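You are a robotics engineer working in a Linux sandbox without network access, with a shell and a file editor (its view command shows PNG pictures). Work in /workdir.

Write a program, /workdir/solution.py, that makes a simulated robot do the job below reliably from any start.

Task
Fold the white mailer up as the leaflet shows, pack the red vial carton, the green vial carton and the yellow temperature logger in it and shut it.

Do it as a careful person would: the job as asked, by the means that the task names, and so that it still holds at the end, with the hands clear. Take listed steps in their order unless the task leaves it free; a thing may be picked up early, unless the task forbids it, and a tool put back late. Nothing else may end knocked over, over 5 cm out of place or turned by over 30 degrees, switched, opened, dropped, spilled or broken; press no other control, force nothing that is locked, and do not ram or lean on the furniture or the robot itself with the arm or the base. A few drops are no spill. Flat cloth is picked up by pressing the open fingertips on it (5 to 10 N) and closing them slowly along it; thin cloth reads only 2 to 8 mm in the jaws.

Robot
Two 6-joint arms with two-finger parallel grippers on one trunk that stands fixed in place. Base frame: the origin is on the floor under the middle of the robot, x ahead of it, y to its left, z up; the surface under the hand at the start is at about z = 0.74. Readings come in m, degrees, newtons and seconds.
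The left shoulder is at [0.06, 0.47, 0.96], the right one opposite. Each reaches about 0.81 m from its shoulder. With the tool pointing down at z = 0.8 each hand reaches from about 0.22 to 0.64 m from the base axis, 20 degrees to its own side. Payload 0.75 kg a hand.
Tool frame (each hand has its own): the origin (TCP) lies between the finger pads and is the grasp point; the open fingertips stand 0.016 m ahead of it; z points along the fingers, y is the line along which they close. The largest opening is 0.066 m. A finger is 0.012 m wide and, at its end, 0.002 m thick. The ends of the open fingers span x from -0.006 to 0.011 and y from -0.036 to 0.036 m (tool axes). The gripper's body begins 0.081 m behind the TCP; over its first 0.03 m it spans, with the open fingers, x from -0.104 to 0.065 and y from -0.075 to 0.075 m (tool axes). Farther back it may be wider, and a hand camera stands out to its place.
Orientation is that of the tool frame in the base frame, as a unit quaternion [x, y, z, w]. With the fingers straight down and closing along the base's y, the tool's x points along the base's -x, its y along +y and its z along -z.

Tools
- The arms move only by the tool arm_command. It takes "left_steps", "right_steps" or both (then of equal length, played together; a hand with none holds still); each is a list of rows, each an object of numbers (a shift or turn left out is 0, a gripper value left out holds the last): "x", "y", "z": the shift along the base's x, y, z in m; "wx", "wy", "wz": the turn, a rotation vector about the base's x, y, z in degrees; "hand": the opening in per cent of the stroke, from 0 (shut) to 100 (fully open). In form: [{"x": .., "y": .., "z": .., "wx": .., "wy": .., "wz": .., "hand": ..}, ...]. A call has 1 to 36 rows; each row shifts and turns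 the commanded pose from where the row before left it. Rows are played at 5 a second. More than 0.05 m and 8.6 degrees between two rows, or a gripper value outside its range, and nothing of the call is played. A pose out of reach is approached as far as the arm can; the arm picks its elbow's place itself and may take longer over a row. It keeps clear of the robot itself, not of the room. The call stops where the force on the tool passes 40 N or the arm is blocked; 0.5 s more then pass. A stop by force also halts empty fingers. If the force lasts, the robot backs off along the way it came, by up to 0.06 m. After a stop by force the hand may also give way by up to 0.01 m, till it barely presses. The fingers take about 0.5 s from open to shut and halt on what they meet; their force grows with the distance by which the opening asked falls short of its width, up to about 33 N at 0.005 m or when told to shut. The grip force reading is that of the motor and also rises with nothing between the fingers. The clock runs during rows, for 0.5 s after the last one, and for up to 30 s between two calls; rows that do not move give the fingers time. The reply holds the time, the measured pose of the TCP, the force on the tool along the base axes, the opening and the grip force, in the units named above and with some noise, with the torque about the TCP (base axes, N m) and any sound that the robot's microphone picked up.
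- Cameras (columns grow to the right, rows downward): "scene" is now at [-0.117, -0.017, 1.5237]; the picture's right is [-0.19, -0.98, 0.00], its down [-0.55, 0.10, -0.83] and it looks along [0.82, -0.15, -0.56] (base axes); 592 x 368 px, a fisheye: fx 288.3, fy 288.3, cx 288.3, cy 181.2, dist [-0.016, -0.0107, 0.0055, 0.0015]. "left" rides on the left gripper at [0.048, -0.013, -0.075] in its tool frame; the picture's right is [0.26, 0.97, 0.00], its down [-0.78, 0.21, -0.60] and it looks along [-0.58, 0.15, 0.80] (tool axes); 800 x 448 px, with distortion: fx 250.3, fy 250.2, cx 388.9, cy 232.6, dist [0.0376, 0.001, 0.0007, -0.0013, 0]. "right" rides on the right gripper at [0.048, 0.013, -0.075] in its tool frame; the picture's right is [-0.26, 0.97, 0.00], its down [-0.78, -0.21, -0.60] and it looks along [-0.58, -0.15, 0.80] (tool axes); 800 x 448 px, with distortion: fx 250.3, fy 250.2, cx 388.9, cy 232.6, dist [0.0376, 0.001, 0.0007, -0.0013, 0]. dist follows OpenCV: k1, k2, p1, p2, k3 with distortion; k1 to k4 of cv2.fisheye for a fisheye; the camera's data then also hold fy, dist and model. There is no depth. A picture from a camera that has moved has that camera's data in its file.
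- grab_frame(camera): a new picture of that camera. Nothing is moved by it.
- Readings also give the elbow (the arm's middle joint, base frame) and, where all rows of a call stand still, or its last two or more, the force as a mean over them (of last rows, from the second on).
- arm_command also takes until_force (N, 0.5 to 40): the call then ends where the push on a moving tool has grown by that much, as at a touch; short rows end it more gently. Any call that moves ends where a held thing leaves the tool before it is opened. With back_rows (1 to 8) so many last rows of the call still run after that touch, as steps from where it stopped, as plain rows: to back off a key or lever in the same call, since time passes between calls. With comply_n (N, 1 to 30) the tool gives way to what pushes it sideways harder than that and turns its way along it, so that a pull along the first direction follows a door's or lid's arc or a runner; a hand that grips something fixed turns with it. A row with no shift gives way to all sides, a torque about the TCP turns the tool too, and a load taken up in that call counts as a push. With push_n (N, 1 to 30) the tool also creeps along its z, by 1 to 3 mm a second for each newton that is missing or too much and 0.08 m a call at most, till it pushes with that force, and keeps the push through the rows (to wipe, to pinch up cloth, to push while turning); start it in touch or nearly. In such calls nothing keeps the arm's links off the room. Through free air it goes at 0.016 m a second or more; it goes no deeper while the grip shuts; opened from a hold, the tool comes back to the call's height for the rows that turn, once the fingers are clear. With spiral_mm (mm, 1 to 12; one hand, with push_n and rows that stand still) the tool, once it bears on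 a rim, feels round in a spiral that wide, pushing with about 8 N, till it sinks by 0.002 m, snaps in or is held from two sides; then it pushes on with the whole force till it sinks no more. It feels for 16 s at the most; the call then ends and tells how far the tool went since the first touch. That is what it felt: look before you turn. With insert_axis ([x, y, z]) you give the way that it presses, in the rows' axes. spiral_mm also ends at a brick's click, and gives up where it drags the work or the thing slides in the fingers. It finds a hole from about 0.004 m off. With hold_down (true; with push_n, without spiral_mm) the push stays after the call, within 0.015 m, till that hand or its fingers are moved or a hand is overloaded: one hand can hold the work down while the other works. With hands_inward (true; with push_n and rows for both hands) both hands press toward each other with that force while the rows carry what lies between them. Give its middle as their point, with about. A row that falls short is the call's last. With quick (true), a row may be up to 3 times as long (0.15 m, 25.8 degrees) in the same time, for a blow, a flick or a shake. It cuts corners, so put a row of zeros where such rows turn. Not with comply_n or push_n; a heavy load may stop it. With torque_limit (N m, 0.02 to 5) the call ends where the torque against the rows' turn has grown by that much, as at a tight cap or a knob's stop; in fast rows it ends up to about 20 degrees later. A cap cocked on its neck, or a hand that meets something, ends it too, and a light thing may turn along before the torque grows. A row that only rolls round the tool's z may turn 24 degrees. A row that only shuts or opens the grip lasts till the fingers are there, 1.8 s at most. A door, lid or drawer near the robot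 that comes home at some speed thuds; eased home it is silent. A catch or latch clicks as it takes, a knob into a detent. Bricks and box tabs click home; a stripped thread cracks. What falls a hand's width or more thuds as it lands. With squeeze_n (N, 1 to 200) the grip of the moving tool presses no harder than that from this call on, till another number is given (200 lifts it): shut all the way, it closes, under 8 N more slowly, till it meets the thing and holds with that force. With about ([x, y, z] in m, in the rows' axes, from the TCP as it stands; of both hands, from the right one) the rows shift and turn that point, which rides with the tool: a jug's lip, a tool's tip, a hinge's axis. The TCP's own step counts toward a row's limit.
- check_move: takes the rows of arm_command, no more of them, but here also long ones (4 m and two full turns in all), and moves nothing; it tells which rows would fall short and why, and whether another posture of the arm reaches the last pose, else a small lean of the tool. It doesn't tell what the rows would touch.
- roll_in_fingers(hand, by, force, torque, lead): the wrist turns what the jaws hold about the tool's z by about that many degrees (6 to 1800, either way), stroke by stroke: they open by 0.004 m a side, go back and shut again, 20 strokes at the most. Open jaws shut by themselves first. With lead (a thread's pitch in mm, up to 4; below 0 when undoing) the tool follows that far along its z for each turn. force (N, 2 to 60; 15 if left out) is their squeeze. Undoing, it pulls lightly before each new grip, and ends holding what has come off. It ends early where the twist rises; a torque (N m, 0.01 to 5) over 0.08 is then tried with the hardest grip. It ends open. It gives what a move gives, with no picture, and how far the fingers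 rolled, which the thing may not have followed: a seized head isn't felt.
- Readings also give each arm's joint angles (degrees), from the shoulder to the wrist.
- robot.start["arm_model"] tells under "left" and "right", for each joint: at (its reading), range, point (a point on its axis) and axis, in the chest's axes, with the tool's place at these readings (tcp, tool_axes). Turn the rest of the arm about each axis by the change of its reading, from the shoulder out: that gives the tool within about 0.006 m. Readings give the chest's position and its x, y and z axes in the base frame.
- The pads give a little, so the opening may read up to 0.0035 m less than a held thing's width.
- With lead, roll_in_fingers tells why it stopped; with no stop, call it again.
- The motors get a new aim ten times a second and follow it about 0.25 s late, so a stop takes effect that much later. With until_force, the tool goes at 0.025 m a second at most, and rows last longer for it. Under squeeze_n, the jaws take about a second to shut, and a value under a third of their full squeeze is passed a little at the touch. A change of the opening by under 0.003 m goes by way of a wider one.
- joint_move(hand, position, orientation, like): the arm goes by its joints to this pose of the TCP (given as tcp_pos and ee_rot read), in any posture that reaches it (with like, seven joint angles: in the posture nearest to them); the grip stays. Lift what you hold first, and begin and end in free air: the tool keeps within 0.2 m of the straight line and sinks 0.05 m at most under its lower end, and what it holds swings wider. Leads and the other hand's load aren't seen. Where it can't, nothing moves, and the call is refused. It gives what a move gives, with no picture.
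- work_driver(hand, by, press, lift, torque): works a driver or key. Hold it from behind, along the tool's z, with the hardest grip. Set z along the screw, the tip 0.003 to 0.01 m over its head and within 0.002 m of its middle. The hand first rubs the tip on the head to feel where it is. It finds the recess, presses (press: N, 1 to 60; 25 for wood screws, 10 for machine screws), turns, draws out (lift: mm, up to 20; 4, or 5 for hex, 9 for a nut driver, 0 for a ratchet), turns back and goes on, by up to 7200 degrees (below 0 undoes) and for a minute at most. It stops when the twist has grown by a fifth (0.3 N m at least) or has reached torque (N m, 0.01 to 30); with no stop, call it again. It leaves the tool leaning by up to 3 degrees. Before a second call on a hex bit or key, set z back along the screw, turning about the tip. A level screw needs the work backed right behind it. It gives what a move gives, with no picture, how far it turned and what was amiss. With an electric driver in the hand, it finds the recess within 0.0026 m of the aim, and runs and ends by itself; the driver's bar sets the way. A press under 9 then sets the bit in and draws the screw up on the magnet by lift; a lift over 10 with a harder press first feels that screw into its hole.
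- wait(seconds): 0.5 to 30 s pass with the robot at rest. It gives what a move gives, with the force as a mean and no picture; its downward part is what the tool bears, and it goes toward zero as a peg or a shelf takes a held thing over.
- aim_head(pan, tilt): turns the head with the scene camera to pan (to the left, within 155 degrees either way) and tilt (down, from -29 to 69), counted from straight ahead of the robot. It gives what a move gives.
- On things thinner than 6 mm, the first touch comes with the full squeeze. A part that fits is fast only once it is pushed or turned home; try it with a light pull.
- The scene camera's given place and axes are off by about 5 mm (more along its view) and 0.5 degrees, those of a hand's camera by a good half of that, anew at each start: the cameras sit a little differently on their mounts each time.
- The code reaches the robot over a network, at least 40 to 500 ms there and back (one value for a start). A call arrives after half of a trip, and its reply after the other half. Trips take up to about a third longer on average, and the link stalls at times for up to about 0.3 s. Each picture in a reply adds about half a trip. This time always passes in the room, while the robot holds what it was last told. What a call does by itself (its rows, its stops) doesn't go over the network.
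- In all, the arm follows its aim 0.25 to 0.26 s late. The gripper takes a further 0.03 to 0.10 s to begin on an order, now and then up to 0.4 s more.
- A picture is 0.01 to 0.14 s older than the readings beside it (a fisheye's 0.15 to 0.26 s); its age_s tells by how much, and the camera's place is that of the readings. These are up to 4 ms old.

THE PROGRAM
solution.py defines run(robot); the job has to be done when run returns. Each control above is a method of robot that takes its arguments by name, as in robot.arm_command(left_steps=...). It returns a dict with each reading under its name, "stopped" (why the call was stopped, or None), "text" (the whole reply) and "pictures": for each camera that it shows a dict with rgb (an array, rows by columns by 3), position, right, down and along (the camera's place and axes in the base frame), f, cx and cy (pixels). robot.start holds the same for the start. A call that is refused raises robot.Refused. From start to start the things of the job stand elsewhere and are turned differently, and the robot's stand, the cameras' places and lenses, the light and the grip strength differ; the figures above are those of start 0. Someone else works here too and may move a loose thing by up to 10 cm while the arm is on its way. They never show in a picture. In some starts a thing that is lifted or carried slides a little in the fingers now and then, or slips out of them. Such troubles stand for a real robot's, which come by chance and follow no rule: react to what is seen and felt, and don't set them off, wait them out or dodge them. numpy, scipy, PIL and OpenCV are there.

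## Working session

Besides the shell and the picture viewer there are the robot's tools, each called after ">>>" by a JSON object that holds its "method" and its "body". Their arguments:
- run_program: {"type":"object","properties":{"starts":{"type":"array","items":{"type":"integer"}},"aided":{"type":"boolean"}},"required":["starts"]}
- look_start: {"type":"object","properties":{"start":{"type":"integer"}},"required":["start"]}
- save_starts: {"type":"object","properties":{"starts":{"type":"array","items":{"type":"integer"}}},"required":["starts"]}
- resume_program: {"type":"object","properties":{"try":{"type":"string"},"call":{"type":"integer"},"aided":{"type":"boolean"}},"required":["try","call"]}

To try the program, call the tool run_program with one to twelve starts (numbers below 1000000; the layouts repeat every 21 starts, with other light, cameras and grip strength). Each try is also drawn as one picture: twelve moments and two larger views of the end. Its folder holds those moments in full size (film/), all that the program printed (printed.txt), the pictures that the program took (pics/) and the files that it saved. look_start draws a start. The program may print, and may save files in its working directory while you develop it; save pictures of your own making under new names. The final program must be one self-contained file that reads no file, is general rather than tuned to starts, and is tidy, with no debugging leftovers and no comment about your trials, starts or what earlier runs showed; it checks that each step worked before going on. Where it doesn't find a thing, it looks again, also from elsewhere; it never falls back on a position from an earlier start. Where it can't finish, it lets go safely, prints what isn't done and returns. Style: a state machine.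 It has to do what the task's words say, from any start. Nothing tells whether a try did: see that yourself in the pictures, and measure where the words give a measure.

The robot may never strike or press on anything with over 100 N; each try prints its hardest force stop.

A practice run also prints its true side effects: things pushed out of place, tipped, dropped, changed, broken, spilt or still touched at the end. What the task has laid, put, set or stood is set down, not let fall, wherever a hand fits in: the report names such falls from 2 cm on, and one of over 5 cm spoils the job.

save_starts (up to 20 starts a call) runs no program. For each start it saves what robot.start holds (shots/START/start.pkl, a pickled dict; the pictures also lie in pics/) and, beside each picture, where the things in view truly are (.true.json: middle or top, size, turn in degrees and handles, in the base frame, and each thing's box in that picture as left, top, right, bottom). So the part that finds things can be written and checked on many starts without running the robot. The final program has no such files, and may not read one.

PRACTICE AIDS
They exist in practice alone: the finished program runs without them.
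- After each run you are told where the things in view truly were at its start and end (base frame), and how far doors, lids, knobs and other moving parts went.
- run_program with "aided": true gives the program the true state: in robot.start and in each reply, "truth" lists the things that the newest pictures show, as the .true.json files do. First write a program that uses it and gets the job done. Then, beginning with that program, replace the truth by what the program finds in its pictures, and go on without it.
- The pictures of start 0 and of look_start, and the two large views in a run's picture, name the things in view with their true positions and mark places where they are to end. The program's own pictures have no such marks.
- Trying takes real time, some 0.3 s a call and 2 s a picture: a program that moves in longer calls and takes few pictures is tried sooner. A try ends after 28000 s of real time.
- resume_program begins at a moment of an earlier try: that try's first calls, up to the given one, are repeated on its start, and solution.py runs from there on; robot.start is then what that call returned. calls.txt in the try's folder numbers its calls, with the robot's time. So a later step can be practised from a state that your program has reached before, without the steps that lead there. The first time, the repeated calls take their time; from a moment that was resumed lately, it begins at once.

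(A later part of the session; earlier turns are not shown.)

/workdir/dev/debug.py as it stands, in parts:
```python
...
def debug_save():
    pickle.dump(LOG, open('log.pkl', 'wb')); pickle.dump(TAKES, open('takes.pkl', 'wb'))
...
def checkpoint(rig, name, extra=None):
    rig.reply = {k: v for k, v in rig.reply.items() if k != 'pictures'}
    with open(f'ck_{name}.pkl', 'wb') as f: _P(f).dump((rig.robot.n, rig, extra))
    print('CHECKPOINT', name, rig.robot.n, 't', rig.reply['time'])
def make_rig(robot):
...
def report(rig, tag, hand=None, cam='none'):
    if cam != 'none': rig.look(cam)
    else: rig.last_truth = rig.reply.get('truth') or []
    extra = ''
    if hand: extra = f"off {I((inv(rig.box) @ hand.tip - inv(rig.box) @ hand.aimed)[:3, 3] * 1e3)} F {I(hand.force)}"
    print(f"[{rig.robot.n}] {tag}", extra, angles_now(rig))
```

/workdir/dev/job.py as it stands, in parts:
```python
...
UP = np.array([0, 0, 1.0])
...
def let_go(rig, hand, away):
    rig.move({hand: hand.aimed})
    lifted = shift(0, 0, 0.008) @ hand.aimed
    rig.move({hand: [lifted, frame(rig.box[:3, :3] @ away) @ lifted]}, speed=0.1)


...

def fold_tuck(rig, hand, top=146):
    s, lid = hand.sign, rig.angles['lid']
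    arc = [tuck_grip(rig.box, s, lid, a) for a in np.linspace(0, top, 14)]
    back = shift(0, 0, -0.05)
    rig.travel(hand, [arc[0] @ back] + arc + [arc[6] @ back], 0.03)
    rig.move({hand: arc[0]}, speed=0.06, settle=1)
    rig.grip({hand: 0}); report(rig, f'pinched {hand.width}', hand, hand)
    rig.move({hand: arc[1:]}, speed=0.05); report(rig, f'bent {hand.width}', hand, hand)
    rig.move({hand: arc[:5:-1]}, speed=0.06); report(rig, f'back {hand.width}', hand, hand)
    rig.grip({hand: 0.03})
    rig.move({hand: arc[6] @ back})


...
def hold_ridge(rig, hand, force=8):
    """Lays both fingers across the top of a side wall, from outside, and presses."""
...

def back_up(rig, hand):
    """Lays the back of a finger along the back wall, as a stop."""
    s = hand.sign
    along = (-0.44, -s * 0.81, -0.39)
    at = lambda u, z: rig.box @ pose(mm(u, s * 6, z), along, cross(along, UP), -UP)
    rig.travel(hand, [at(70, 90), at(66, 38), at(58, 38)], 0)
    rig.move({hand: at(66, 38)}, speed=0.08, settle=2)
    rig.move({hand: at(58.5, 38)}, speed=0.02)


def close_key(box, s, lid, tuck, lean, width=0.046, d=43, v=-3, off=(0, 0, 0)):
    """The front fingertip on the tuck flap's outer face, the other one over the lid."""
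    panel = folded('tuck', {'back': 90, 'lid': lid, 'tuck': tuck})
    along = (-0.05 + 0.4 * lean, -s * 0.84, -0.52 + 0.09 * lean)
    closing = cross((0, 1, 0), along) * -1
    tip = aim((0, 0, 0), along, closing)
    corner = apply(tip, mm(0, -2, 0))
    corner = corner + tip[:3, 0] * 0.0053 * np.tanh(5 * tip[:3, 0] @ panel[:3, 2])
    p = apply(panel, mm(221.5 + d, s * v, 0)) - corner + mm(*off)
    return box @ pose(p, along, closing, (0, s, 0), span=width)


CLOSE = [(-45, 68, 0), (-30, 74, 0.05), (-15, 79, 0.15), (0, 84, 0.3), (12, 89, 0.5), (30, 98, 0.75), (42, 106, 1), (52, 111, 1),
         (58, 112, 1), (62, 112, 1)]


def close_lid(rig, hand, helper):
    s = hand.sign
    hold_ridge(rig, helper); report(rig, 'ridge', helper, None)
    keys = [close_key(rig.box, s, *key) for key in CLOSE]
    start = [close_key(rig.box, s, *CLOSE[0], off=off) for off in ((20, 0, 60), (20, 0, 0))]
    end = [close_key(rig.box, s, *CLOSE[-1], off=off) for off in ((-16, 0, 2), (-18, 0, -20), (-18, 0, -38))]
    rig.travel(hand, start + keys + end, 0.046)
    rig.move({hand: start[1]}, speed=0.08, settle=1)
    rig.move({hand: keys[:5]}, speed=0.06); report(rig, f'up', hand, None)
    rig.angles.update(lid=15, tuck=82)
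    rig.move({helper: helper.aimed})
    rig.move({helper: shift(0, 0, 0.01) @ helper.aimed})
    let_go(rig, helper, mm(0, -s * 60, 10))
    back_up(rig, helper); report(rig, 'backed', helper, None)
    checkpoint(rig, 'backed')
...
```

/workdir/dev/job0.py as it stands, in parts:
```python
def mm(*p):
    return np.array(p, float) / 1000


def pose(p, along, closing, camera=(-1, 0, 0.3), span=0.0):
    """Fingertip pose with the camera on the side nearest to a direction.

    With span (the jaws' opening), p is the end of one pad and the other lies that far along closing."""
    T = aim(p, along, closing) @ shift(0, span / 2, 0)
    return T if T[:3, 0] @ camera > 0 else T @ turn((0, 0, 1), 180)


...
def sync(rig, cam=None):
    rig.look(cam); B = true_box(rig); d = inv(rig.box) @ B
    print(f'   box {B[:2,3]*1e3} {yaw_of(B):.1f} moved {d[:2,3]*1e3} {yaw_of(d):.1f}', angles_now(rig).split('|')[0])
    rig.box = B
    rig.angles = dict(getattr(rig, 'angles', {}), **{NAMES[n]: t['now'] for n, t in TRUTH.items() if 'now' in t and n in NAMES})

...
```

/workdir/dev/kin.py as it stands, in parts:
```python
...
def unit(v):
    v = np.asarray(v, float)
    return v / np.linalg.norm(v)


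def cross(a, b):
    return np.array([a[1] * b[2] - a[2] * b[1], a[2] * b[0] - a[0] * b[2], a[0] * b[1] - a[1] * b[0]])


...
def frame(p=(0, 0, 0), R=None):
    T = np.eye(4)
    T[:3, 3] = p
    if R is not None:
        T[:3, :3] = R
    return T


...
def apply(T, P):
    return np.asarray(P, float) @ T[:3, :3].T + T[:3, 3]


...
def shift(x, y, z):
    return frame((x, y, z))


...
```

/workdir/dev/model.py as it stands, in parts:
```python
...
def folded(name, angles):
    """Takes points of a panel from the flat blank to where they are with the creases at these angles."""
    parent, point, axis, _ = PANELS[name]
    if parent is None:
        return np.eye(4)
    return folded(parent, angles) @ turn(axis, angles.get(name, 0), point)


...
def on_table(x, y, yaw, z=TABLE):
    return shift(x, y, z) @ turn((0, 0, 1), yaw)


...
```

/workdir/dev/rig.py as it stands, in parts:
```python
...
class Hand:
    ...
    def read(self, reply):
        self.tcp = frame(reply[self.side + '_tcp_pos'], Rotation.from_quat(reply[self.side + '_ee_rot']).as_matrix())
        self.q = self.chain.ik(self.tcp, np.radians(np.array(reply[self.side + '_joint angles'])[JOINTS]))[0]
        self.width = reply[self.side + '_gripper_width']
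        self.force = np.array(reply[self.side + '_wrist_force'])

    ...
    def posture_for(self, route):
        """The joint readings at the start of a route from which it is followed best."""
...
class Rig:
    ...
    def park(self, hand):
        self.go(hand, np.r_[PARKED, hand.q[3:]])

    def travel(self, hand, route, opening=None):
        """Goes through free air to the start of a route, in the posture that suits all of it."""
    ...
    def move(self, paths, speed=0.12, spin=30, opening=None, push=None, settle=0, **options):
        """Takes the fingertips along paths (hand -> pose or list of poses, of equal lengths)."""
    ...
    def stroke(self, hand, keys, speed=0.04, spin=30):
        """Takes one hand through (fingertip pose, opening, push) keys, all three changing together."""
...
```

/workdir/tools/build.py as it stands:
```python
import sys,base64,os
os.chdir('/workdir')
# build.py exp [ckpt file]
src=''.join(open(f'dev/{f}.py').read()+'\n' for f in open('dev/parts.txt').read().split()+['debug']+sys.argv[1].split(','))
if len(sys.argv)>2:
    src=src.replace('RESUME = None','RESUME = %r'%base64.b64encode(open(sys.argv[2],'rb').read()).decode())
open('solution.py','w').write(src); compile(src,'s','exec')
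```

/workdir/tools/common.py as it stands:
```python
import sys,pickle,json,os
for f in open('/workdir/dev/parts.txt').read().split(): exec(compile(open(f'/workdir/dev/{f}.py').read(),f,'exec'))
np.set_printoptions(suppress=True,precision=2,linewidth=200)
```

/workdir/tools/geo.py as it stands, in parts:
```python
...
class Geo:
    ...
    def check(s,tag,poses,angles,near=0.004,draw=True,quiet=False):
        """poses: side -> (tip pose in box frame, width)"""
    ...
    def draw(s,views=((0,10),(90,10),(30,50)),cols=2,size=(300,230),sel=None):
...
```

```bash
cd /workdir; cat dev/job0.py dev/model.py tools/t6.py tools/geo.py
```

```text
def mm(*p):
    return np.array(p, float) / 1000


def pose(p, along, closing, camera=(-1, 0, 0.3), span=0.0):
    """Fingertip pose with the camera on the side nearest to a direction.

    With span (the jaws' opening), p is the end of one pad and the other lies that far along closing."""
    T = aim(p, along, closing) @ shift(0, span / 2, 0)
    return T if T[:3, 0] @ camera > 0 else T @ turn((0, 0, 1), 180)


def park(hand):
    return aim((0.33, hand.sign * 0.36, 1.02), (0, 0, -1), (0, 1, 0))

def survey(rig):
    for hand in rig.hands.values():
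        rig.jump(hand, hand.joints_for(park(hand), hand.q)[0])
    rig.take(rig.robot.aim_head(pan=0, tilt=48))
    box = find_blank(rig.look())
    print('blank', box[:3, 3] * 1e3, yaw_of(box))
    seen = []
    for hand in rig.hands.values():
        s = hand.sign
        c = box[:3, 3]
        for k, (p, lean, roll) in enumerate((((0.02, 0.10, 0.15), (-0.35, -0.35), 0), ((0.0, 0.10, 0.10), (0, -0.35), 70), ((0.0, 0.06, 0.08), (0, -0.8), 0))):
            along = (lean[0], s * lean[1], -1)
            rig.move({hand: aim(c + np.array(p) * (1, s, 1), along, (0, 1, 0)) @ turn((0, 0, 1), s * roll)}, speed=0.2, spin=38)
            view = rig.look(hand)
            if k == 0:
                hand.mount_read = inv(hand.tcp) @ view.reported
                hand.mount, _, n = fit_mount(view, hand.mount_read, hand.width)
                view.pose = hand.camera(view.q)
            fit = sight_blank(view, box)
            if fit:
                seen.append((view, *fit))
                box, rms = calibrate(list(rig.hands.values()), seen, box)
            print(hand.side, fit is not None, rms, box[:3, 3] * 1e3, yaw_of(box))
        rig.move({hand: aim(c + (0, s * 0.22, 0.14), (0, -s * 0.5, -1), (0, 1, 0))}, speed=0.2)
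    rig.box = box

def true_box(rig):
    """dev only: box pose from the truth of the last picture."""
    T = {t['name'].replace('white mailer ', ''): t for t in rig.last_truth}
    ang = {n: t['now'] for n, t in T.items() if 'now' in t}
    ang = {NAMES[n]: a for n, a in ang.items() if n in NAMES}
    A, Bp = [], []
    for n, t in T.items():
        m = 'floor' if n == 'white mailer' else NAMES.get(n)
        known = lambda m: m == 'floor' or (m in ang and known(PANELS[m][0]))
        if m in CENTRES and 'centre' in t and known(m):
            A.append(apply(folded(m, ang), np.r_[CENTRES[m], 0.0015])[:2]); Bp.append(t['centre'][:2])
    M = T.get('white mailer')
    if M:
        for du in (-0.05, 0.05): A.append((du, 0)); Bp.append(apply(on_table(*M['centre'][:2], M['yaw'] + 90), (du, 0, 0))[:2])
    A, Bp = np.array(A), np.array(Bp)
    a, b = A - A.mean(0), Bp - Bp.mean(0)
    yaw = np.degrees(np.arctan2((a[:, 0] * b[:, 1] - a[:, 1] * b[:, 0]).sum(), (a * b).sum()))
    c = Bp.mean(0) - turn((0, 0, 1), yaw)[:2, :2] @ A.mean(0)
    return on_table(*c, yaw)
NAMES = {'front wall': 'front', 'back wall': 'back', 'lid': 'lid', 'tuck flap': 'tuck'}
CENTRES = {'floor': (0, 0), 'front': (-0.0855, 0), 'back': (0.0855, 0), 'lid': (0.170, 0)}
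for s_, n_ in ((1, 'left'), (-1, 'right')):
    NAMES.update({n_ + ' ' + a: n_ + ' ' + b for a, b in (('front ear', 'front ear'), ('back ear', 'back ear'), ('outer wall', 'outer'), ('wall top', 'top'), ('inner wall', 'inner'), ('lid wing', 'wing'))})
    CENTRES.update({n_ + ' outer': (0, s_ * 0.1247), n_ + ' top': (0, s_ * 0.1597), n_ + ' inner': (0, s_ * 0.1935)})
def sync(rig, cam=None):
    rig.look(cam); B = true_box(rig); d = inv(rig.box) @ B
    print(f'   box {B[:2,3]*1e3} {yaw_of(B):.1f} moved {d[:2,3]*1e3} {yaw_of(d):.1f}', angles_now(rig).split('|')[0])
    rig.box = B
    rig.angles = dict(getattr(rig, 'angles', {}), **{NAMES[n]: t['now'] for n, t in TRUTH.items() if 'now' in t and n in NAMES})

def drag(rig, goal):
    """Presses both hands on the blank and slides it to a goal."""
    both, carry = list(rig.hands.values()), goal @ inv(rig.box)
    x, y = max(rig.box[0, 3], 0.27), rig.box[1, 3]
    at = lambda h, p, z: pose((p[0], p[1], TABLE + z), (0.1, -0.5 * h.sign, -1), (0, 1, 0))
    begin = {h: np.array([x, y + 0.085 * h.sign, TABLE]) for h in both}
    end = {h: apply(carry, begin[h]) for h in both}
    rig.move({h: at(h, begin[h], 0.04) for h in both}, opening={h: 0 for h in both})
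    rig.move({h: at(h, begin[h], 0.0045) for h in both}, speed=0.06, settle=1)
    rig.move({h: at(h, begin[h], 0.004) for h in both}, speed=0.003, push={h: (0, 0, -3) for h in both})
    push = {h: 2.5 * unit(end[h] - begin[h] + 1e-6) + (0, 0, -3) for h in both}
    rig.move({h: at(h, end[h], 0.004) for h in both}, speed=0.04, push=push)
    print('short', [(end[h] - h.tip[:3, 3]) * 1e3 for h in both], [h.force for h in both])
    rig.move({h: shift(0, 0, 0.003) @ h.tip for h in both})
    rig.move({h: at(h, end[h], 0.05) for h in both}, speed=0.08)
    rig.box = goal

def hold(rig, hand, p, along, width=0.05, force=9):
    """Presses the card down with both fingertips."""
    at = lambda z: rig.box @ pose(mm(*p, z), along, cross(along, (0, 0, 1)), camera=(0, 0, 1))
    rig.move({hand: at(40)}, opening={hand: width}, speed=0.15, spin=40)
    rig.move({hand: at(5.5)}, speed=0.06, settle=1)
    rig.move({hand: at(5)}, speed=0.001, push={hand: (0, 0, -force)})

def let_go(rig, hand, up=0.06):
    rig.move({hand: hand.aimed}, push={})
    rig.move({hand: shift(0, 0, up) @ hand.aimed}, speed=0.1)

def lift_edge(rig, hand, hinge, out, length, to=50, force=7, lean=0.3, rows=5, inward=0.0, probe=None):
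    """Lifts a flat flap by the friction of one pad on its edge. hinge: a point of the crease; out: toward the edge."""
    B, out, up = rig.box, np.array(out, float), np.array([0, 0, 1.0])
    def at(degrees, r):
        a = np.radians(degrees)
        return B @ pose(hinge + r * (np.cos(a) * out + np.sin(a) * up), -lean * out - up, up - out, span=STROKE)
    def load(degrees):
        a = np.radians(degrees)
        ray, tangent = np.cos(a) * out + np.sin(a) * up, np.cos(a) * up - np.sin(a) * out
        return B[:3, :3] @ (1.5 * min(1, degrees / 10) * tangent - force * ray)
    rig.move({hand: shift(0, 0, 0.02) @ at(0, length + 0.008)}, opening={hand: STROKE}, speed=0.15, spin=40)
    rig.move({hand: at(0, length + 0.006)}, speed=0.04, settle=2)
    steps = [(at(0, length + 0.002), (0, 0, -1.5)), (at(0, length - 0.002), (0, 0, -1.5)), (at(0, length - 0.002), load(0) / 2 + (0, 0, -1)), (at(0, length - 0.002), load(0))]
    rig.follow(hand, steps)
    print('   load', fing(rig, hand), hand.force, [h.force for h in rig.hands.values() if h is not hand], end='')
    rig.follow(hand, [(at(t * to, length - 0.002 - t * inward), load(t * to)) for t in np.arange(1, rows + 1) / rows])
    print(' top', fing(rig, hand), hand.force, [h.force for h in rig.hands.values() if h is not hand])
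    if probe: probe()
    rig.move({hand: frame(B[:3, :3] @ out * 0.035) @ at(to, length)}, speed=0.05)
def fing(rig,h):
    P=[(inv(rig.box)@h.tip@shift(0,s*h.width/2,0))[:3,3]*1e3 for s in(-1,1)]
    return min(P,key=lambda p:p[2])


# ---------------------------------------------------------------- the mailer
# Its frame: origin on the table under the middle of the floor, x toward the lid, y left, z up.

CARD = 0.003
TABLE = 0.74


def mirrored(half):
    return half + [(u, -v) for u, v in reversed(half)]


def build_panels():
    """name -> (parent, a point of the crease, its axis, outline), all as on the flat blank."""
    table = {'floor': (None, (0, 0), (1, 0), mirrored([(-54, 93), (54, 93)])),
             'front': ('floor', (-54, 0), (0, 1), mirrored([(-117, 90), (-54, 90)])),
             'back': ('floor', (54, 0), (0, -1), mirrored([(54, 90), (117, 90)])),
             'lid': ('back', (117, 0), (0, -1), mirrored([(117, 82), (221.5, 82)])),
             'tuck': ('lid', (221.5, 0), (0, -1),
                      mirrored([(221.5, 77.5), (258, 77.5), (268, 75), (275.5, 67), (277.5, 58)]))}
    ear = [(57, 90), (57, 135), (61, 139), (99.5, 139), (113.5, 114), (115, 90)]
    for s, side in ((1, 'left'), (-1, 'right')):
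        for name, parent, v, shape in (
                ('front ear', 'front', 90, [(-u, v) for u, v in reversed(ear)]),
                ('back ear', 'back', 90, ear),
                ('outer', 'floor', 93.2, [(-55, 93.2), (-55, 156.3), (55, 156.3), (55, 93.2)]),
                ('top', side + ' outer', 156.3, [(-51, 156.3), (-51, 163.1), (51, 163.1), (51, 156.3)]),
                ('inner', side + ' top', 163.1, [(-51, 163.1), (-48, 224), (48, 224), (51, 163.1)]),
                ('wing', 'lid', 82, [(120, 82), (125, 98), (135, 111), (148, 124), (164, 135.5), (196, 135.5),
                                     (215, 82)])):
            table[side + ' ' + name] = (parent, (0, s * v), (s, 0), [(a, s * b) for a, b in shape[::s]])
    return {name: (parent, np.r_[np.array(point) / 1000, CARD / 2], np.r_[axis, 0.0], np.array(shape) / 1000)
            for name, (parent, point, axis, shape) in table.items()}


PANELS = build_panels()


def folded(name, angles):
    """Takes points of a panel from the flat blank to where they are with the creases at these angles."""
    parent, point, axis, _ = PANELS[name]
    if parent is None:
        return np.eye(4)
    return folded(parent, angles) @ turn(axis, angles.get(name, 0), point)


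def panel_grid(outline, spacing):
    """Points spread over a flat panel and round its rim."""
    low, high = outline.min(0), outline.max(0)
    grid = np.stack(np.meshgrid(*map(np.arange, low + spacing / 2, high, [spacing] * 2)), -1).reshape(-1, 2)
    inner = [p for p in grid if cv2.pointPolygonTest(np.float32(outline), tuple(p), False) > 0]
    rim = sample_edges([(a, b, 0) for a, b in zip(outline, np.roll(outline, -1, 0))], spacing)[0]
    points = np.vstack([outline, rim, *inner])
    return np.c_[points, np.full(len(points), CARD / 2)]


GRIDS = {name: panel_grid(panel[3], 0.012) for name, panel in PANELS.items()}


def blank_edges():
    """The flat blank's free edges and its slots."""
    runs = [[(277.5, 0), (277.5, 58), (275.5, 67), (268, 75), (258, 77.5), (224, 77.5)],
            [(214, 85), (196, 135.5), (164, 135.5), (148, 124), (135, 111), (125, 98)],
            [(114.8, 95), (113.5, 114), (99.5, 139), (62, 139)], [(55, 141), (55, 154)],
            [(50.7, 165), (48, 224), (40, 224)], [(14, 224), (-14, 224)], [(-40, 224), (-48, 224), (-50.7, 165)],
            [(-55, 154), (-55, 141)], [(-62, 139), (-99.5, 139), (-113.5, 114), (-114.8, 95)],
            [(-117, 88), (-117, 13)]]
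    runs += [[(u - 11.5, 89), (u + 11.5, 89), (u + 11.5, 84), (u - 11.5, 84), (u - 11.5, 89)] for u in (-27.5, 27.5)]
    segments = []
    for run in runs:
        for a, b in zip(run, run[1:]):
            du, dv = unit(np.subtract(b, a))
            for s in (1, -1):
                segments.append(((a[0] / 1e3, s * a[1] / 1e3, CARD), (b[0] / 1e3, s * b[1] / 1e3, CARD),
                                 (dv, -s * du, 0)))
    return sample_edges(segments, 0.004)


BLANK_EDGES = blank_edges()


def on_table(x, y, yaw, z=TABLE):
    return shift(x, y, z) @ turn((0, 0, 1), yaw)


def yaw_of(T):
    return np.degrees(np.arctan2(T[1, 0], T[0, 0]))


def find_blank(view):
    """Rough place of the flat blank in a picture, by laying its shape over the table's plane; or None."""
    cell = 0.004
    x, y = np.arange(-0.1, 0.85, cell), np.arange(-0.6, 0.6, cell)
    X, Y = np.meshgrid(x, y, indexing='ij')
    px = view.project(np.stack([X, Y, np.full_like(X, TABLE)], -1))
    grey = np.where(view.inside(px), view.sample(view.pale, px), 0)
    desk = grey[(X > 0.25) & (X < 0.62) & (np.abs(Y) < 0.45) & (grey > 0)]
    low, high = np.percentile(desk, [35, 93])
    white = np.where(grey > (low + high) / 2, 1, np.where(grey > 0.65 * low, -1, 0)).astype(np.float32)
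    half, best = 76, (0, None)
    for yaw in range(-90, 91, 3):
        R = turn((0, 0, 1), yaw)[:2, :2]
        shape = np.zeros((2 * half + 1,) * 2, np.uint8)
        for panel in PANELS.values():
            cv2.fillPoly(shape, [np.round((panel[3] @ R.T)[:, ::-1] / cell + half).astype(np.int32)], 1)
        kernel = 2.0 * shape - cv2.dilate(shape, np.ones((11, 11), np.uint8))
        score = cv2.filter2D(white, -1, kernel.astype(np.float32), borderType=cv2.BORDER_CONSTANT)
        i, j = np.unravel_index(np.argmax(score), score.shape)
        if score[i, j] / np.abs(kernel).sum() > best[0]:
            best = (score[i, j] / np.abs(kernel).sum(), on_table(x[i], y[j], yaw))
    return best[1] if best[0] > 0.4 else None
exec(open('/workdir/tools/common.py').read()); exec(open('/workdir/tools/geo.py').read()); exec(open('/workdir/dev/job0.py').read()); exec(open('/workdir/dev/job.py').read())
B=on_table(0.35,-0.04,-10)
def chk(side,T,w,ang={},tag='',other=None,B=B,near=0.004):
    g=Geo(B); T=T if isinstance(T,list) else [T]; w=w if isinstance(w,list) else [w]*len(T); ang=ang if isinstance(ang,list) else [ang]*len(T)
    try: g.q[side]=g.h[side].posture_for([B@t for t in T])
    except Trouble: print(tag,'unreachable'); return
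    if other: g.state.update(other); g.q[list(other)[0]]=g.h[list(other)[0]].posture_for([B@list(other.values())[0][0]])
    for t,x,a in zip(T,w,ang): g.check(tag,{side:(t,x)},a,near=near)
    return g
# offline geometry checks: exec after common.py
from scipy.spatial import cKDTree, ConvexHull
ST=pickle.load(open('/workdir/shots/0/start.pkl','rb'))
def _box(x,y,z): return np.array([(a,b,c) for a in x for b in y for c in z],float)
SECT=[(.016,.002,-.002,.0085),(-.005,.010,-.009,.013),(-.022,.018,-.015,.017),(-.045,.026,-.025,.022),(-.078,.028,-.03,.025)]
def gripper_parts(side,w):
    P={}
    for s in(-1,1):
        for i,(a,b) in enumerate(zip(SECT,SECT[1:])):
            P[f'f{"+" if s>0 else "-"}{i}']=np.array([(x,s*(w/2+t),z) for z,T,x0,x1 in(a,b) for x in(x0,x1) for t in(0,T)])
    o=-.013 if side=='left' else .013
    P['rail']=_box((-.035,.02),(-.075,.075),(-.078,-.11)); P['cam']=_box((.03,.065),(o-.025,o+.025),(-.075,-.105))
    P['dummy']=np.r_[_box((-.06,-.104),(-.025,.025),(-.09,)),_box((-.04,-.11),(-.025,.025),(-.15,))]
    P['wrist']=_box((-.03,.03),(-.035,.035),(-.11,-.22))
    return P
def _surf(V,d=0.003):
    H=ConvexHull(V,qhull_options='QJ'); out=[]
    for t in H.simplices:
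        a,b,c=V[t]; n=int(max(np.linalg.norm(b-a),np.linalg.norm(c-a),np.linalg.norm(c-b))/d)+1
        i,j=np.meshgrid(np.arange(n+1),np.arange(n+1)); k=i+j<=n
        out.append(a+np.outer(i[k]/n,b-a)+np.outer(j[k]/n,c-a))
    out=np.vstack(out); return out[np.unique(np.round(out/d*1.5),axis=0,return_index=True)[1]]
_C={}
def cloud(side,w):
    k=(side,round(w,3))
    if k not in _C: _C[k]={n:_surf(V,0.0015 if n[-1]=='0' else 0.004) for n,V in gripper_parts(side,w).items()}
    return _C[k]
def panel_dist(P,name,angles,B):
    X=apply(inv(B@folded(name,angles)),P); poly=PANELS[name][3]
    a=poly; b=np.roll(poly,-1,0); e=b-a
    t=np.clip(((X[:,None,:2]-a)*e).sum(2)/(e*e).sum(1),0,1); d=np.linalg.norm(X[:,None,:2]-a-t[...,None]*e,axis=2).min(1)
    cr=e[:,0]*(X[:,None,1]-a[:,1])-e[:,1]*(X[:,None,0]-a[:,0]); ins=(cr>=0).all(1)|(cr<=0).all(1)
    h=np.abs(X[:,2]-CARD/2)-CARD/2
    return np.where(ins,np.where(h<0.0008,-np.maximum(d,1e-4),h),np.hypot(d,np.maximum(h,0))).min()
class Geo:
    def __init__(s,B):
        s.B=B; s.h={k:Hand(k,ST) for k in SIDES}; s.q={k:s.h[k].q for k in SIDES}; s.frames=[]; s.state={}
    def check(s,tag,poses,angles,near=0.004,draw=True,quiet=False):
        """poses: side -> (tip pose in box frame, width)"""
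        s.state.update(poses); out=[tag]; allp={}; solids=[]
        for k,(T,w) in s.state.items():
            T=s.B@T; q,miss=s.h[k].joints_for(T,s.q[k]); s.q[k]=q; tool=T@inv(TIP)
            C={n:apply(tool,V) for n,V in cloud(k,w).items()}
            _,pts,_=s.h[k].chain.links(q)
            arm=pts[2]+np.outer(np.linspace(0,1,40),pts[4]-pts[2])
            allp[k]=np.vstack(list(C.values())); solids+=[(apply(tool,V),(70,70,150) if k=='left' else (70,130,70)) for V in gripper_parts(k,w).values()]
            if k not in poses: continue
            body=np.vstack([v for n,v in C.items() if n[0]!='f']); A=allp[k]; low=A[(A[:,2]>0.79)&(A[:,2]<0.92)]
            m=f"{k[0].upper()} q{np.degrees(q).round().astype(int)}"
            if miss>0.001: m+=f' MISS {miss*1e3:.0f}'
            if body[:,2].min()<TABLE+0.02: m+=f' bodyz {(body[:,2].min()-TABLE)*1e3:.0f}'
            if A[:,2].min()<TABLE-0.0005: m+=f' TABLE {(A[:,2].min()-TABLE)*1e3:.0f}'
            if len(low) and low[:,0].min()<0.19: m+=f' deck {low[:,0].min()*1e3:.0f}'
            if ((arm[:,2]<0.94)&(arm[:,0]<0.21)).any(): m+=' ARMDECK'
            for p in PANELS:
                if panel_dist(A[::7],p,angles,s.B)>0.02: continue
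                hits={n:panel_dist(V,p,angles,s.B) for n,V in C.items()}; hits={n:d for n,d in hits.items() if d<near}
                if hits: n=min(hits,key=hits.get); m+=f" [{p}:{n} {hits[n]*1e3:.0f}]"
            out.append(m)
        if len(allp)==2:
            d=cKDTree(allp['left']).query(allp['right'][::2])[0].min()
            if d<0.04: out.append(f'HANDS {d*1e3:.0f}')
        if not quiet: print(' '.join(out))
        if draw: s.frames.append((tag,solids,dict(angles)))
    def draw(s,views=((0,10),(90,10),(30,50)),cols=2,size=(300,230),sel=None):
        ims=[]
        for tag,solids,angles in (s.frames if sel is None else [s.frames[i] for i in sel]):
            row=[]
            for az,el in views:
                az,el=np.radians([az,el]); f=np.array([np.cos(az)*np.cos(el),np.sin(az)*np.cos(el),-np.sin(el)]); r=unit(cross(f,(0,0,1))); u=cross(r,f)
                W,H=size; im=np.full((H,W,3),110,np.uint8); zb=np.full((H,W),9.); c=s.B[:3,3]+(0.01,0,0.07); k=W/0.5; tris=[]
                for p in PANELS:
                    V=apply(s.B@folded(p,angles),np.c_[PANELS[p][3],np.full(len(PANELS[p][3]),CARD/2)]); tris.append((V,(235,240,240),True))
                for V,col in solids:
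                    for t in ConvexHull(V,qhull_options='QJ').simplices: tris.append((V[t],col,False))
                yy,xx=np.mgrid[:H,:W]
                for V,col,line in tris:
                    X=np.c_[W/2+k*(V-c)@r,H/2-k*(V-c)@u,(V-c)@f]; m=np.zeros((H,W),np.uint8); cv2.fillPoly(m,[np.round(X[:,:2]).astype(np.int32)],1)
                    if line: cv2.polylines(m,[np.round(X[:,:2]).astype(np.int32)],True,2)
                    i=m>0; co=np.linalg.lstsq(np.c_[X[:,:2],np.ones(len(X))],X[:,2],rcond=None)[0]
                    z=np.clip(co[0]*xx[i]+co[1]*yy[i]+co[2],X[:,2].min(),X[:,2].max()); ok=z<zb[i]+(0.001 if line else 0)
                    n=cross(V[1]-V[0],V[2]-V[0]); n=n/(np.linalg.norm(n)+1e-12); sh=0.6+0.4*abs(n@unit((.3,.5,.8)))
                    I,J=yy[i][ok],xx[i][ok]; zb[I,J]=z[ok]; im[I,J]=np.where((m[I,J]==2)[:,None],30,np.array(col)*sh)
                row.append(im)
            row=np.hstack(row); cv2.putText(row,tag,(3,14),0,0.5,(0,255,255),1); ims.append(row)
        while len(ims)%cols: ims.append(ims[0]*0)
        cv2.imwrite('/workdir/v/a.png',np.vstack([np.hstack(ims[i:i+cols]) for i in range(0,len(ims),cols)]))
def mm(*p): return np.array(p,float)/1000
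```

```bash
cd /workdir
python3 - <<'EOF'
s=open('/workdir/dev/job.py').read()
i=s.index('def back_up')
s=s[:i]+'''def back_up(rig, hand):
    """Lays the back of a finger against the back wall, as a stop."""
    s = hand.sign
    along = (-0.38, -s * 0.68, -0.63)
    at = lambda u, z: rig.box @ pose(mm(u, s * 4, z), along, cross(along, UP), -UP)
    rig.travel(hand, [at(85, 80), at(68, 42), at(58, 42)], 0)
    rig.move({hand: at(68, 42)}, speed=0.08, settle=2)
    rig.move({hand: at(60, 42)}, speed=0.02)


def close_key(box, s, lid, tuck, d, a, off, lean):
    """The front fingertip on the tuck flap, d from its crease; the rear one off the lid's top, a from that crease."""
    along = unit((lean, -s * 0.84, -0.54))
    panels = [folded(name, {'back': 90, 'lid': lid, 'tuck': tuck}) for name in ('tuck', 'lid')]
    contacts = np.array([apply(panels[0], mm(221.5 + d, 0, 0)), apply(panels[1], mm(221.5 - a, 0, -off))])
    tips = contacts.copy()
    for _ in range(3):
        tips[1, 1] -= (tips[1] - tips[0]) @ along / along[1]
        across = cross(unit(tips[1] - tips[0]), along)
        tips = contacts - [0.0053 * abs(across @ panel[:3, 2]) * panel[:3, 2] for panel in panels]
    tips[1, 1] -= (tips[1] - tips[0]) @ along / along[1]
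    width = np.linalg.norm(tips[1] - tips[0])
    return box @ pose(tips[0], along, tips[1] - tips[0], (0, s, 0), span=width), width, (0, 0, 0)


RAISE = [(-45, 30, 26, -30, 55, -0.05), (-45, 58, 27, -30, 40, -0.05), (-40, 72, 26, -22, 38, -0.05), (-25, 77, 25, -8, 28, -0.05),
         (-10, 79, 25, 8, 18, -0.05), (5, 80, 25, 20, 10, -0.05), (18, 80, 26, 26, 5, -0.05)]
CATCH = [(24, 82, 31, 28, 5, -0.05), (24, 92, 35, 30, 6, 0), (22, 105, 35, 30, 4, 0), (18, 116, 34, 30, 0, 0)]
CLOSE = [(30, 117, 34, 30, 0, 0.05), (42, 118, 34, 31, 0, 0.15), (54, 119, 33, 32, 0, 0.25), (66, 119, 32, 33, 0, 0.3)]
SEAT = [(69, 102, 22, 33, 0, 0.3), (76, 60, 20, 33, 0, 0.2), (84, 30, 24, 30, 0, 0.15), (92, 15, 28, 28, 0, 0.1)]


def close_lid(rig, hand, helper):
    s = hand.sign
    hold_ridge(rig, helper); report(rig, 'ridge', helper, None)
    keys = lambda table: [close_key(rig.box, s, *key) for key in table]
    rig.travel(hand, [key[0] for key in keys(RAISE + CATCH + CLOSE + SEAT)], keys(RAISE)[0][1])
    for key in RAISE[1:] + CATCH:
        rig.stroke(hand, keys([key])); report(rig, f'{key[:3]}', hand, None)
    rig.angles.update(lid=18, tuck=112)
    rig.move({helper: helper.aimed})
    rig.move({helper: shift(0, 0, 0.003) @ helper.aimed})
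    rig.move({helper: frame(rig.box[:3, :3] @ mm(-5, -s * 60, 20)) @ helper.aimed}); sync(rig)
    back_up(rig, helper); report(rig, 'backed', helper, None)
    checkpoint(rig, 'backed')
    for key in CLOSE + SEAT:
        rig.stroke(hand, keys([key])); report(rig, f'{key[:3]}', hand, None)
    rig.move({hand: shift(0, 0, 0.06) @ hand.aimed}); report(rig, 'off', hand, hand)
    rig.angles.update(lid=90, tuck=90)
'''
s=s.replace('def fold_tuck(rig, hand, top=146)','def fold_tuck(rig, hand, top=125)')
open('/workdir/dev/job.py','w').write(s)
EOF
cat > tools/t9.py <<'EOF'
exec(open('/workdir/tools/t6.py').read())
B=on_table(0.368,0.008,-2)
base={'back':90,'front':90}
for sd in('left','right'): base.update({sd+' outer':90,sd+' top':81,sd+' inner':99,sd+' front ear':90,sd+' back ear':90,sd+' wing':91})
I4=np.eye(4)
tab=RAISE+CATCH+CLOSE+SEAT
K=[close_key(I4,-1,*k) for k in tab]
ang=[dict(base,lid=min(k[0],90),tuck=max(k[1],56 if k[0]<60 else 180-k[0]-8)) for k in tab]
print([round(k[1]*1e3) for k in K])
n=len(RAISE+CATCH)
ridge=pose(mm(-22,76,71),(0,-0.92,-0.39),(1,0,0),-UP)
al=(-0.38,-0.68,-0.63); bk=pose(mm(60,4,42),al,cross(al,UP),-UP)
g=Geo(B); g.q['right']=g.h['right'].posture_for([B@k[0] for k in K]); g.q['left']=g.h['left'].posture_for([B@ridge])
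g.state['left']=(ridge,0.025)
for i,(k,a,t) in enumerate(zip(K,ang,tab)):
    if i in(7,): g.check('L',{'left':(ridge,0.025)},a)
    if i==n: g.q['left']=g.h['left'].posture_for([B@bk]); g.check('L',{'left':(bk,0)},ang[i-1])
    g.check(str(t[:2]),{'right':k[:2]},a)
g.draw(views=((90,5),(0,25)),cols=2,sel=[1,4,8,11,12,16,17,20])
EOF
python3 tools/t9.py
```

```text
[71, 66, 66, 55, 51, 51, 51, 55, 57, 50, 41, 40, 40, 39, 39, 42, 52, 55, 57]
(-45, 30) R q[  30   51   58 -117  -56  134] [tuck:f+1 -13]
(-45, 58) R q[  31   49   62 -116  -54  127] [tuck:f+0 -28]
(-40, 72) R q[  32   46   66 -115  -53  123] [tuck:f+0 -28]
(-25, 77) R q[  34   40   76 -113  -50  117] [tuck:f+0 -28]
(-10, 79) R q[  37   35   84 -109  -47  117] [tuck:f+0 -28]
(5, 80) R q[  39   31   92 -105  -43  112] [tuck:f+0 -28]
(18, 80) R q[  41   30   97 -100  -41  102] [tuck:f+0 -27]
L L q[ 32  35 119 -72 -56  26] [left top:f+0 1] [left inner:f+0 2] [left wing:f+0 -4]
(24, 82) R q[ 43  29  99 -97 -40  90] [tuck:f+0 -22]
(24, 92) R q[ 44  29 101 -93 -36  80] [tuck:f+0 -18]
(22, 105) R q[ 44  29 101 -93 -36  76] [tuck:f+0 -18]
(18, 116) R q[ 43  30  99 -94 -37  77] [lid:f-0 -34] [tuck:f+0 -19]
L L q[  35   60   58   56   70 -110] [back:f-0 -13] [lid:rail -6] [left wing:rail -13]
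(30, 117) R q[ 46  29 104 -84 -32  56] [lid:f-0 -34] [tuck:f+0 -19]
(42, 118) R q[ 50  28 109 -65 -26  29] [lid:f-0 -35] [tuck:f+0 -19]
(54, 119) R q[ 53  29 113 -40 -24  -2] [lid:f-0 -36] [tuck:f+0 -21]
(66, 119) R q[ 56  31 114 -26 -26 -24] [lid:f-0 -37] [tuck:f+0 -22]
(69, 102) R q[ 56  30 116 -25 -26  -7] [lid:f-0 -35] [tuck:f+0 -25]
(76, 60) R q[ 54  31 115 -40 -28  14] [lid:f-0 -36]
(84, 30) R q[ 53  32 115 -45 -30  18] [lid:f-0 -33]
(92, 15) R q[ 53  34 113 -50 -32  18] [lid:f-0 -33]
```

View /workdir/v/a.png

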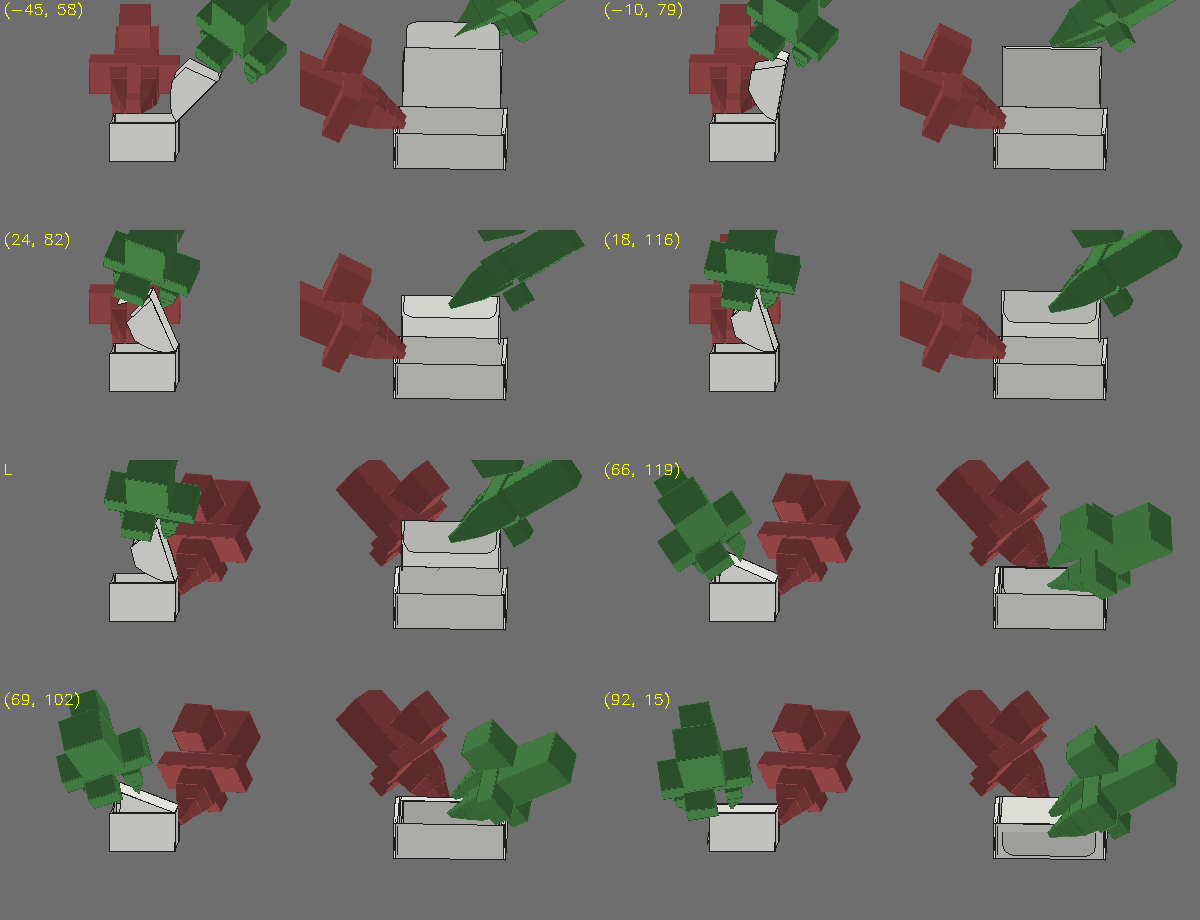

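```bash
cd /workdir; python3 - <<'EOF'
s=open('/workdir/dev/job.py').read()
s=s.replace("along = (-0.38, -s * 0.68, -0.63)\n    at = lambda u, z: rig.box @ pose(mm(u, s * 4, z)","along = (-0.42, -s * 0.72, -0.55)\n    at = lambda u, z: rig.box @ pose(mm(u, s * 24, z)")
s=s.replace("mm(221.5 + d, 0, 0)), apply(panels[1], mm(221.5 - a, 0, -off))","mm(221.5 + d, -s * 15, 0)), apply(panels[1], mm(221.5 - a, 0, -off))")
s=s.replace("RAISE = [(-45, 30, 26, -30, 55, -0.05), (-45, 58, 27, -30, 40, -0.05), (-40, 72, 26, -22, 38, -0.05), (-25, 77, 25, -8, 28, -0.05),",
"RAISE = [(-45, 10, 26, -30, 48, -0.05), (-45, 52, 27, -26, 25, -0.05), (-40, 72, 26, -18, 27, -0.05), (-25, 77, 25, -8, 24, -0.05),")
open('/workdir/dev/job.py','w').write(s)
s=open('/workdir/tools/t9.py').read()
s=s.replace("al=(-0.38,-0.68,-0.63); bk=pose(mm(60,4,42)","al=(-0.42,-0.72,-0.55); bk=pose(mm(60,24,42)")
open('/workdir/tools/t9.py','w').write(s)
EOF
python3 tools/t9.py
cat > dev/e4.py <<'EOF'
def run(robot):
  try:
    rig,_=make_rig(robot); L,R=rig.left,rig.right
    sync(rig)
    close_lid(rig,R,L); rig.park(R); let_go(rig,L,mm(15,30,60)); rig.park(L); sync(rig)
    checkpoint(rig,'shut')
  finally: debug_save()
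EOF
python3 tools/build.py job0,job,e4 runs/076_start0/ck_packed.pkl
```

```text
[55, 48, 55, 51, 51, 51, 51, 55, 57, 50, 41, 40, 40, 39, 39, 42, 52, 55, 57]
(-45, 10) R q[  32   54   53 -118  -56  137] [tuck:f+2 -4]
(-45, 52) R q[  33   50   59 -117  -54  134] [tuck:f+0 -28]
(-40, 72) R q[  34   47   64 -116  -52  128] [tuck:f+0 -28]
(-25, 77) R q[  36   41   73 -114  -49  120] [tuck:f+0 -28]
(-10, 79) R q[  38   36   81 -110  -46  119] [tuck:f+0 -28]
(5, 80) R q[  41   33   89 -105  -43  115] [tuck:f+0 -28]
(18, 80) R q[  43   31   94 -101  -40  104] [tuck:f+0 -27]
L L q[ 32  35 119 -72 -56  26] [left top:f+0 1] [left inner:f+0 2] [left wing:f+0 -4]
(24, 82) R q[ 44  31  96 -98 -39  93] [tuck:f+0 -22]
(24, 92) R q[ 45  30  98 -94 -35  83] [tuck:f+0 -18]
(22, 105) R q[ 45  31  98 -94 -35  78] [lid:cam 0] [tuck:f+0 -18] [right wing:cam 3]
(18, 116) R q[ 44  32  96 -95 -36  80] [lid:f-0 -34] [tuck:f+0 -19] [right wing:cam 2]
L L q[  32   60   61   60   74 -117] [back:f-0 1] [lid:f-1 1]
(30, 117) R q[ 47  31 101 -86 -31  59] [lid:f-0 -34] [tuck:f+0 -19] [right wing:cam -1]
(42, 118) R q[ 51  30 106 -66 -25  31] [lid:f-0 -35] [tuck:f+0 -19] [right wing:cam -1]
(54, 119) R q[ 55  30 110 -40 -22  -1] [lid:f-0 -36] [tuck:f+0 -21] [right wing:cam -0]
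(66, 119) R q[ 57  32 111 -25 -24 -24] [lid:f-0 -37] [tuck:f+0 -22] [right wing:cam -1]
(69, 102) R q[ 57  32 112 -24 -24  -7] [lid:f-0 -35] [tuck:f+0 -25]
(76, 60) R q[ 55  32 112 -40 -26  15] [lid:f-0 -36]
(84, 30) R q[ 55  33 112 -45 -28  20] [lid:f-0 -33]
(92, 15) R q[ 54  35 110 -50 -30  20] [front:cam 2] [lid:f-0 -33] [right front ear:cam 3] [right outer:cam -3] [right top:cam -1] [right inner:cam 4]
```

```bash
cd /workdir; python3 - <<'EOF'
s=open('/workdir/dev/job.py').read()
s=s.replace("along = (-0.42, -s * 0.72, -0.55)","along = (-0.45, -s * 0.75, -0.48)")
s=s.replace("mm(221.5 + d, -s * 15, 0))","mm(221.5 + d, -s * 10, 0))").replace("along = unit((lean, -s * 0.84, -0.54))","along = unit((lean, -s * 0.8, -0.6))")
s=s.replace("RAISE = [(-45, 10, 26, -30, 48, -0.05), ","RAISE = [(-45, 10, 26, -30, 48, -0.05), ")
s=s.replace("rig.travel(hand, [key[0] for key in keys(RAISE + CATCH + CLOSE + SEAT)], keys(RAISE)[0][1])","rig.travel(hand, [shift(0.02, 0, 0.04) @ keys(RAISE)[0][0]] + [key[0] for key in keys(RAISE + CATCH + CLOSE + SEAT)], keys(RAISE)[0][1])\n    rig.move({hand: shift(0.012, 0, 0.004) @ keys(RAISE)[0][0]}, settle=1)")
s=s.replace("RAISE = [(-45, 10, 26, -30, 48, -0.05), (-45, 52, 27, -26, 25, -0.05),","RAISE = [(-45, 52, 27, -26, 25, -0.05),").replace("for key in RAISE[1:] + CATCH:","for key in RAISE + CATCH:")
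open('/workdir/dev/job.py','w').write(s)
s=open('/workdir/tools/t9.py').read()
s=s.replace("al=(-0.42,-0.72,-0.55)","al=(-0.45,-0.75,-0.48)").replace(",sel=[1,4,8,11,12,16,17,20]",",sel=[1]")
open('/workdir/tools/t9.py','w').write(s)
EOF
python3 tools/t9.py; python3 tools/build.py job0,job,e4 runs/076_start0/ck_packed.pkl
```

```text
[49, 56, 52, 52, 51, 52, 55, 57, 50, 41, 40, 40, 39, 39, 42, 52, 55, 57]
(-45, 52) R q[  33   49   58 -123  -55  140] [tuck:f+0 -28]
(-40, 72) R q[  34   46   63 -122  -53  135] [tuck:f+0 -28]
(-25, 77) R q[  36   40   71 -121  -50  127] [tuck:f+0 -28]
(-10, 79) R q[  38   35   80 -117  -46  127] [tuck:f+0 -28]
(5, 80) R q[  41   32   88 -114  -43  123] [tuck:f+0 -28]
(18, 80) R q[  43   30   93 -110  -40  114] [tuck:f+0 -27]
(24, 82) R q[  44   30   95 -107  -38  102] [tuck:f+0 -22]
L L q[ 32  35 119 -72 -56  26] [left top:f+0 1] [left inner:f+0 2] [left wing:f+0 -4]
(24, 92) R q[  45   29   97 -104  -34   93] [tuck:f+0 -18]
(22, 105) R q[  45   30   96 -104  -34   88] [tuck:f+0 -18]
(18, 116) R q[  45   31   95 -105  -35   90] [lid:f-0 -33] [tuck:f+0 -20]
L L q[  31   62   59   64   77 -119] [back:f-0 1] [lid:f-1 2]
(30, 117) R q[ 47  29 100 -97 -29  70] [lid:f-0 -34] [tuck:f+0 -19]
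(42, 118) R q[ 51  29 105 -78 -21  43] [lid:f-0 -35] [tuck:f+0 -19]
(54, 119) R q[ 55  29 109 -49 -17   7] [lid:f-0 -35] [tuck:f+0 -21]
(66, 119) R q[ 57  31 110 -28 -18 -22] [lid:f-0 -36] [tuck:f+0 -23]
(69, 102) R q[ 57  30 112 -27 -18  -4] [lid:f-0 -35] [tuck:f+0 -25]
(76, 60) R q[ 55  31 111 -47 -20  22] [lid:f-0 -36]
(84, 30) R q[ 55  32 111 -53 -23  27] [lid:f-0 -33]
(92, 15) R q[ 54  34 110 -58 -25  27] [lid:f-0 -32]
```

```bash
cd /workdir; sed -i 's/along = unit((lean, -s \* 0.8, -0.6))/along = unit((lean, -s * 0.825, -0.565))/' dev/job.py; python3 tools/t9.py | tail -12; python3 tools/build.py job0,job,e4 runs/076_start0/ck_packed.pkl
```

```text
(24, 92) R q[ 45  29  99 -98 -35  86] [tuck:f+0 -18]
(22, 105) R q[ 45  30  98 -98 -35  81] [tuck:f+0 -18]
(18, 116) R q[ 44  31  97 -99 -35  83] [lid:f-0 -34] [tuck:f+0 -19]
L L q[  31   62   59   64   77 -119] [back:f-0 1] [lid:f-1 2]
(30, 117) R q[ 47  30 101 -90 -30  62] [lid:f-0 -34] [tuck:f+0 -19] [right wing:cam 4]
(42, 118) R q[ 51  29 107 -70 -24  35] [lid:f-0 -35] [tuck:f+0 -19] [right wing:cam 3]
(54, 119) R q[ 54  30 110 -43 -21   2] [lid:f-0 -36] [tuck:f+0 -21] [right wing:cam 4]
(66, 119) R q[ 57  32 112 -26 -22 -23] [lid:f-0 -37] [tuck:f+0 -22] [right wing:cam 3]
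(69, 102) R q[ 57  31 113 -26 -22  -6] [lid:f-0 -35] [tuck:f+0 -25]
(76, 60) R q[ 55  31 112 -43 -24  17] [lid:f-0 -36]
(84, 30) R q[ 55  32 112 -48 -26  22] [lid:f-0 -33]
(92, 15) R q[ 54  35 111 -53 -28  22] [lid:f-0 -32] [right outer:cam 4]
```

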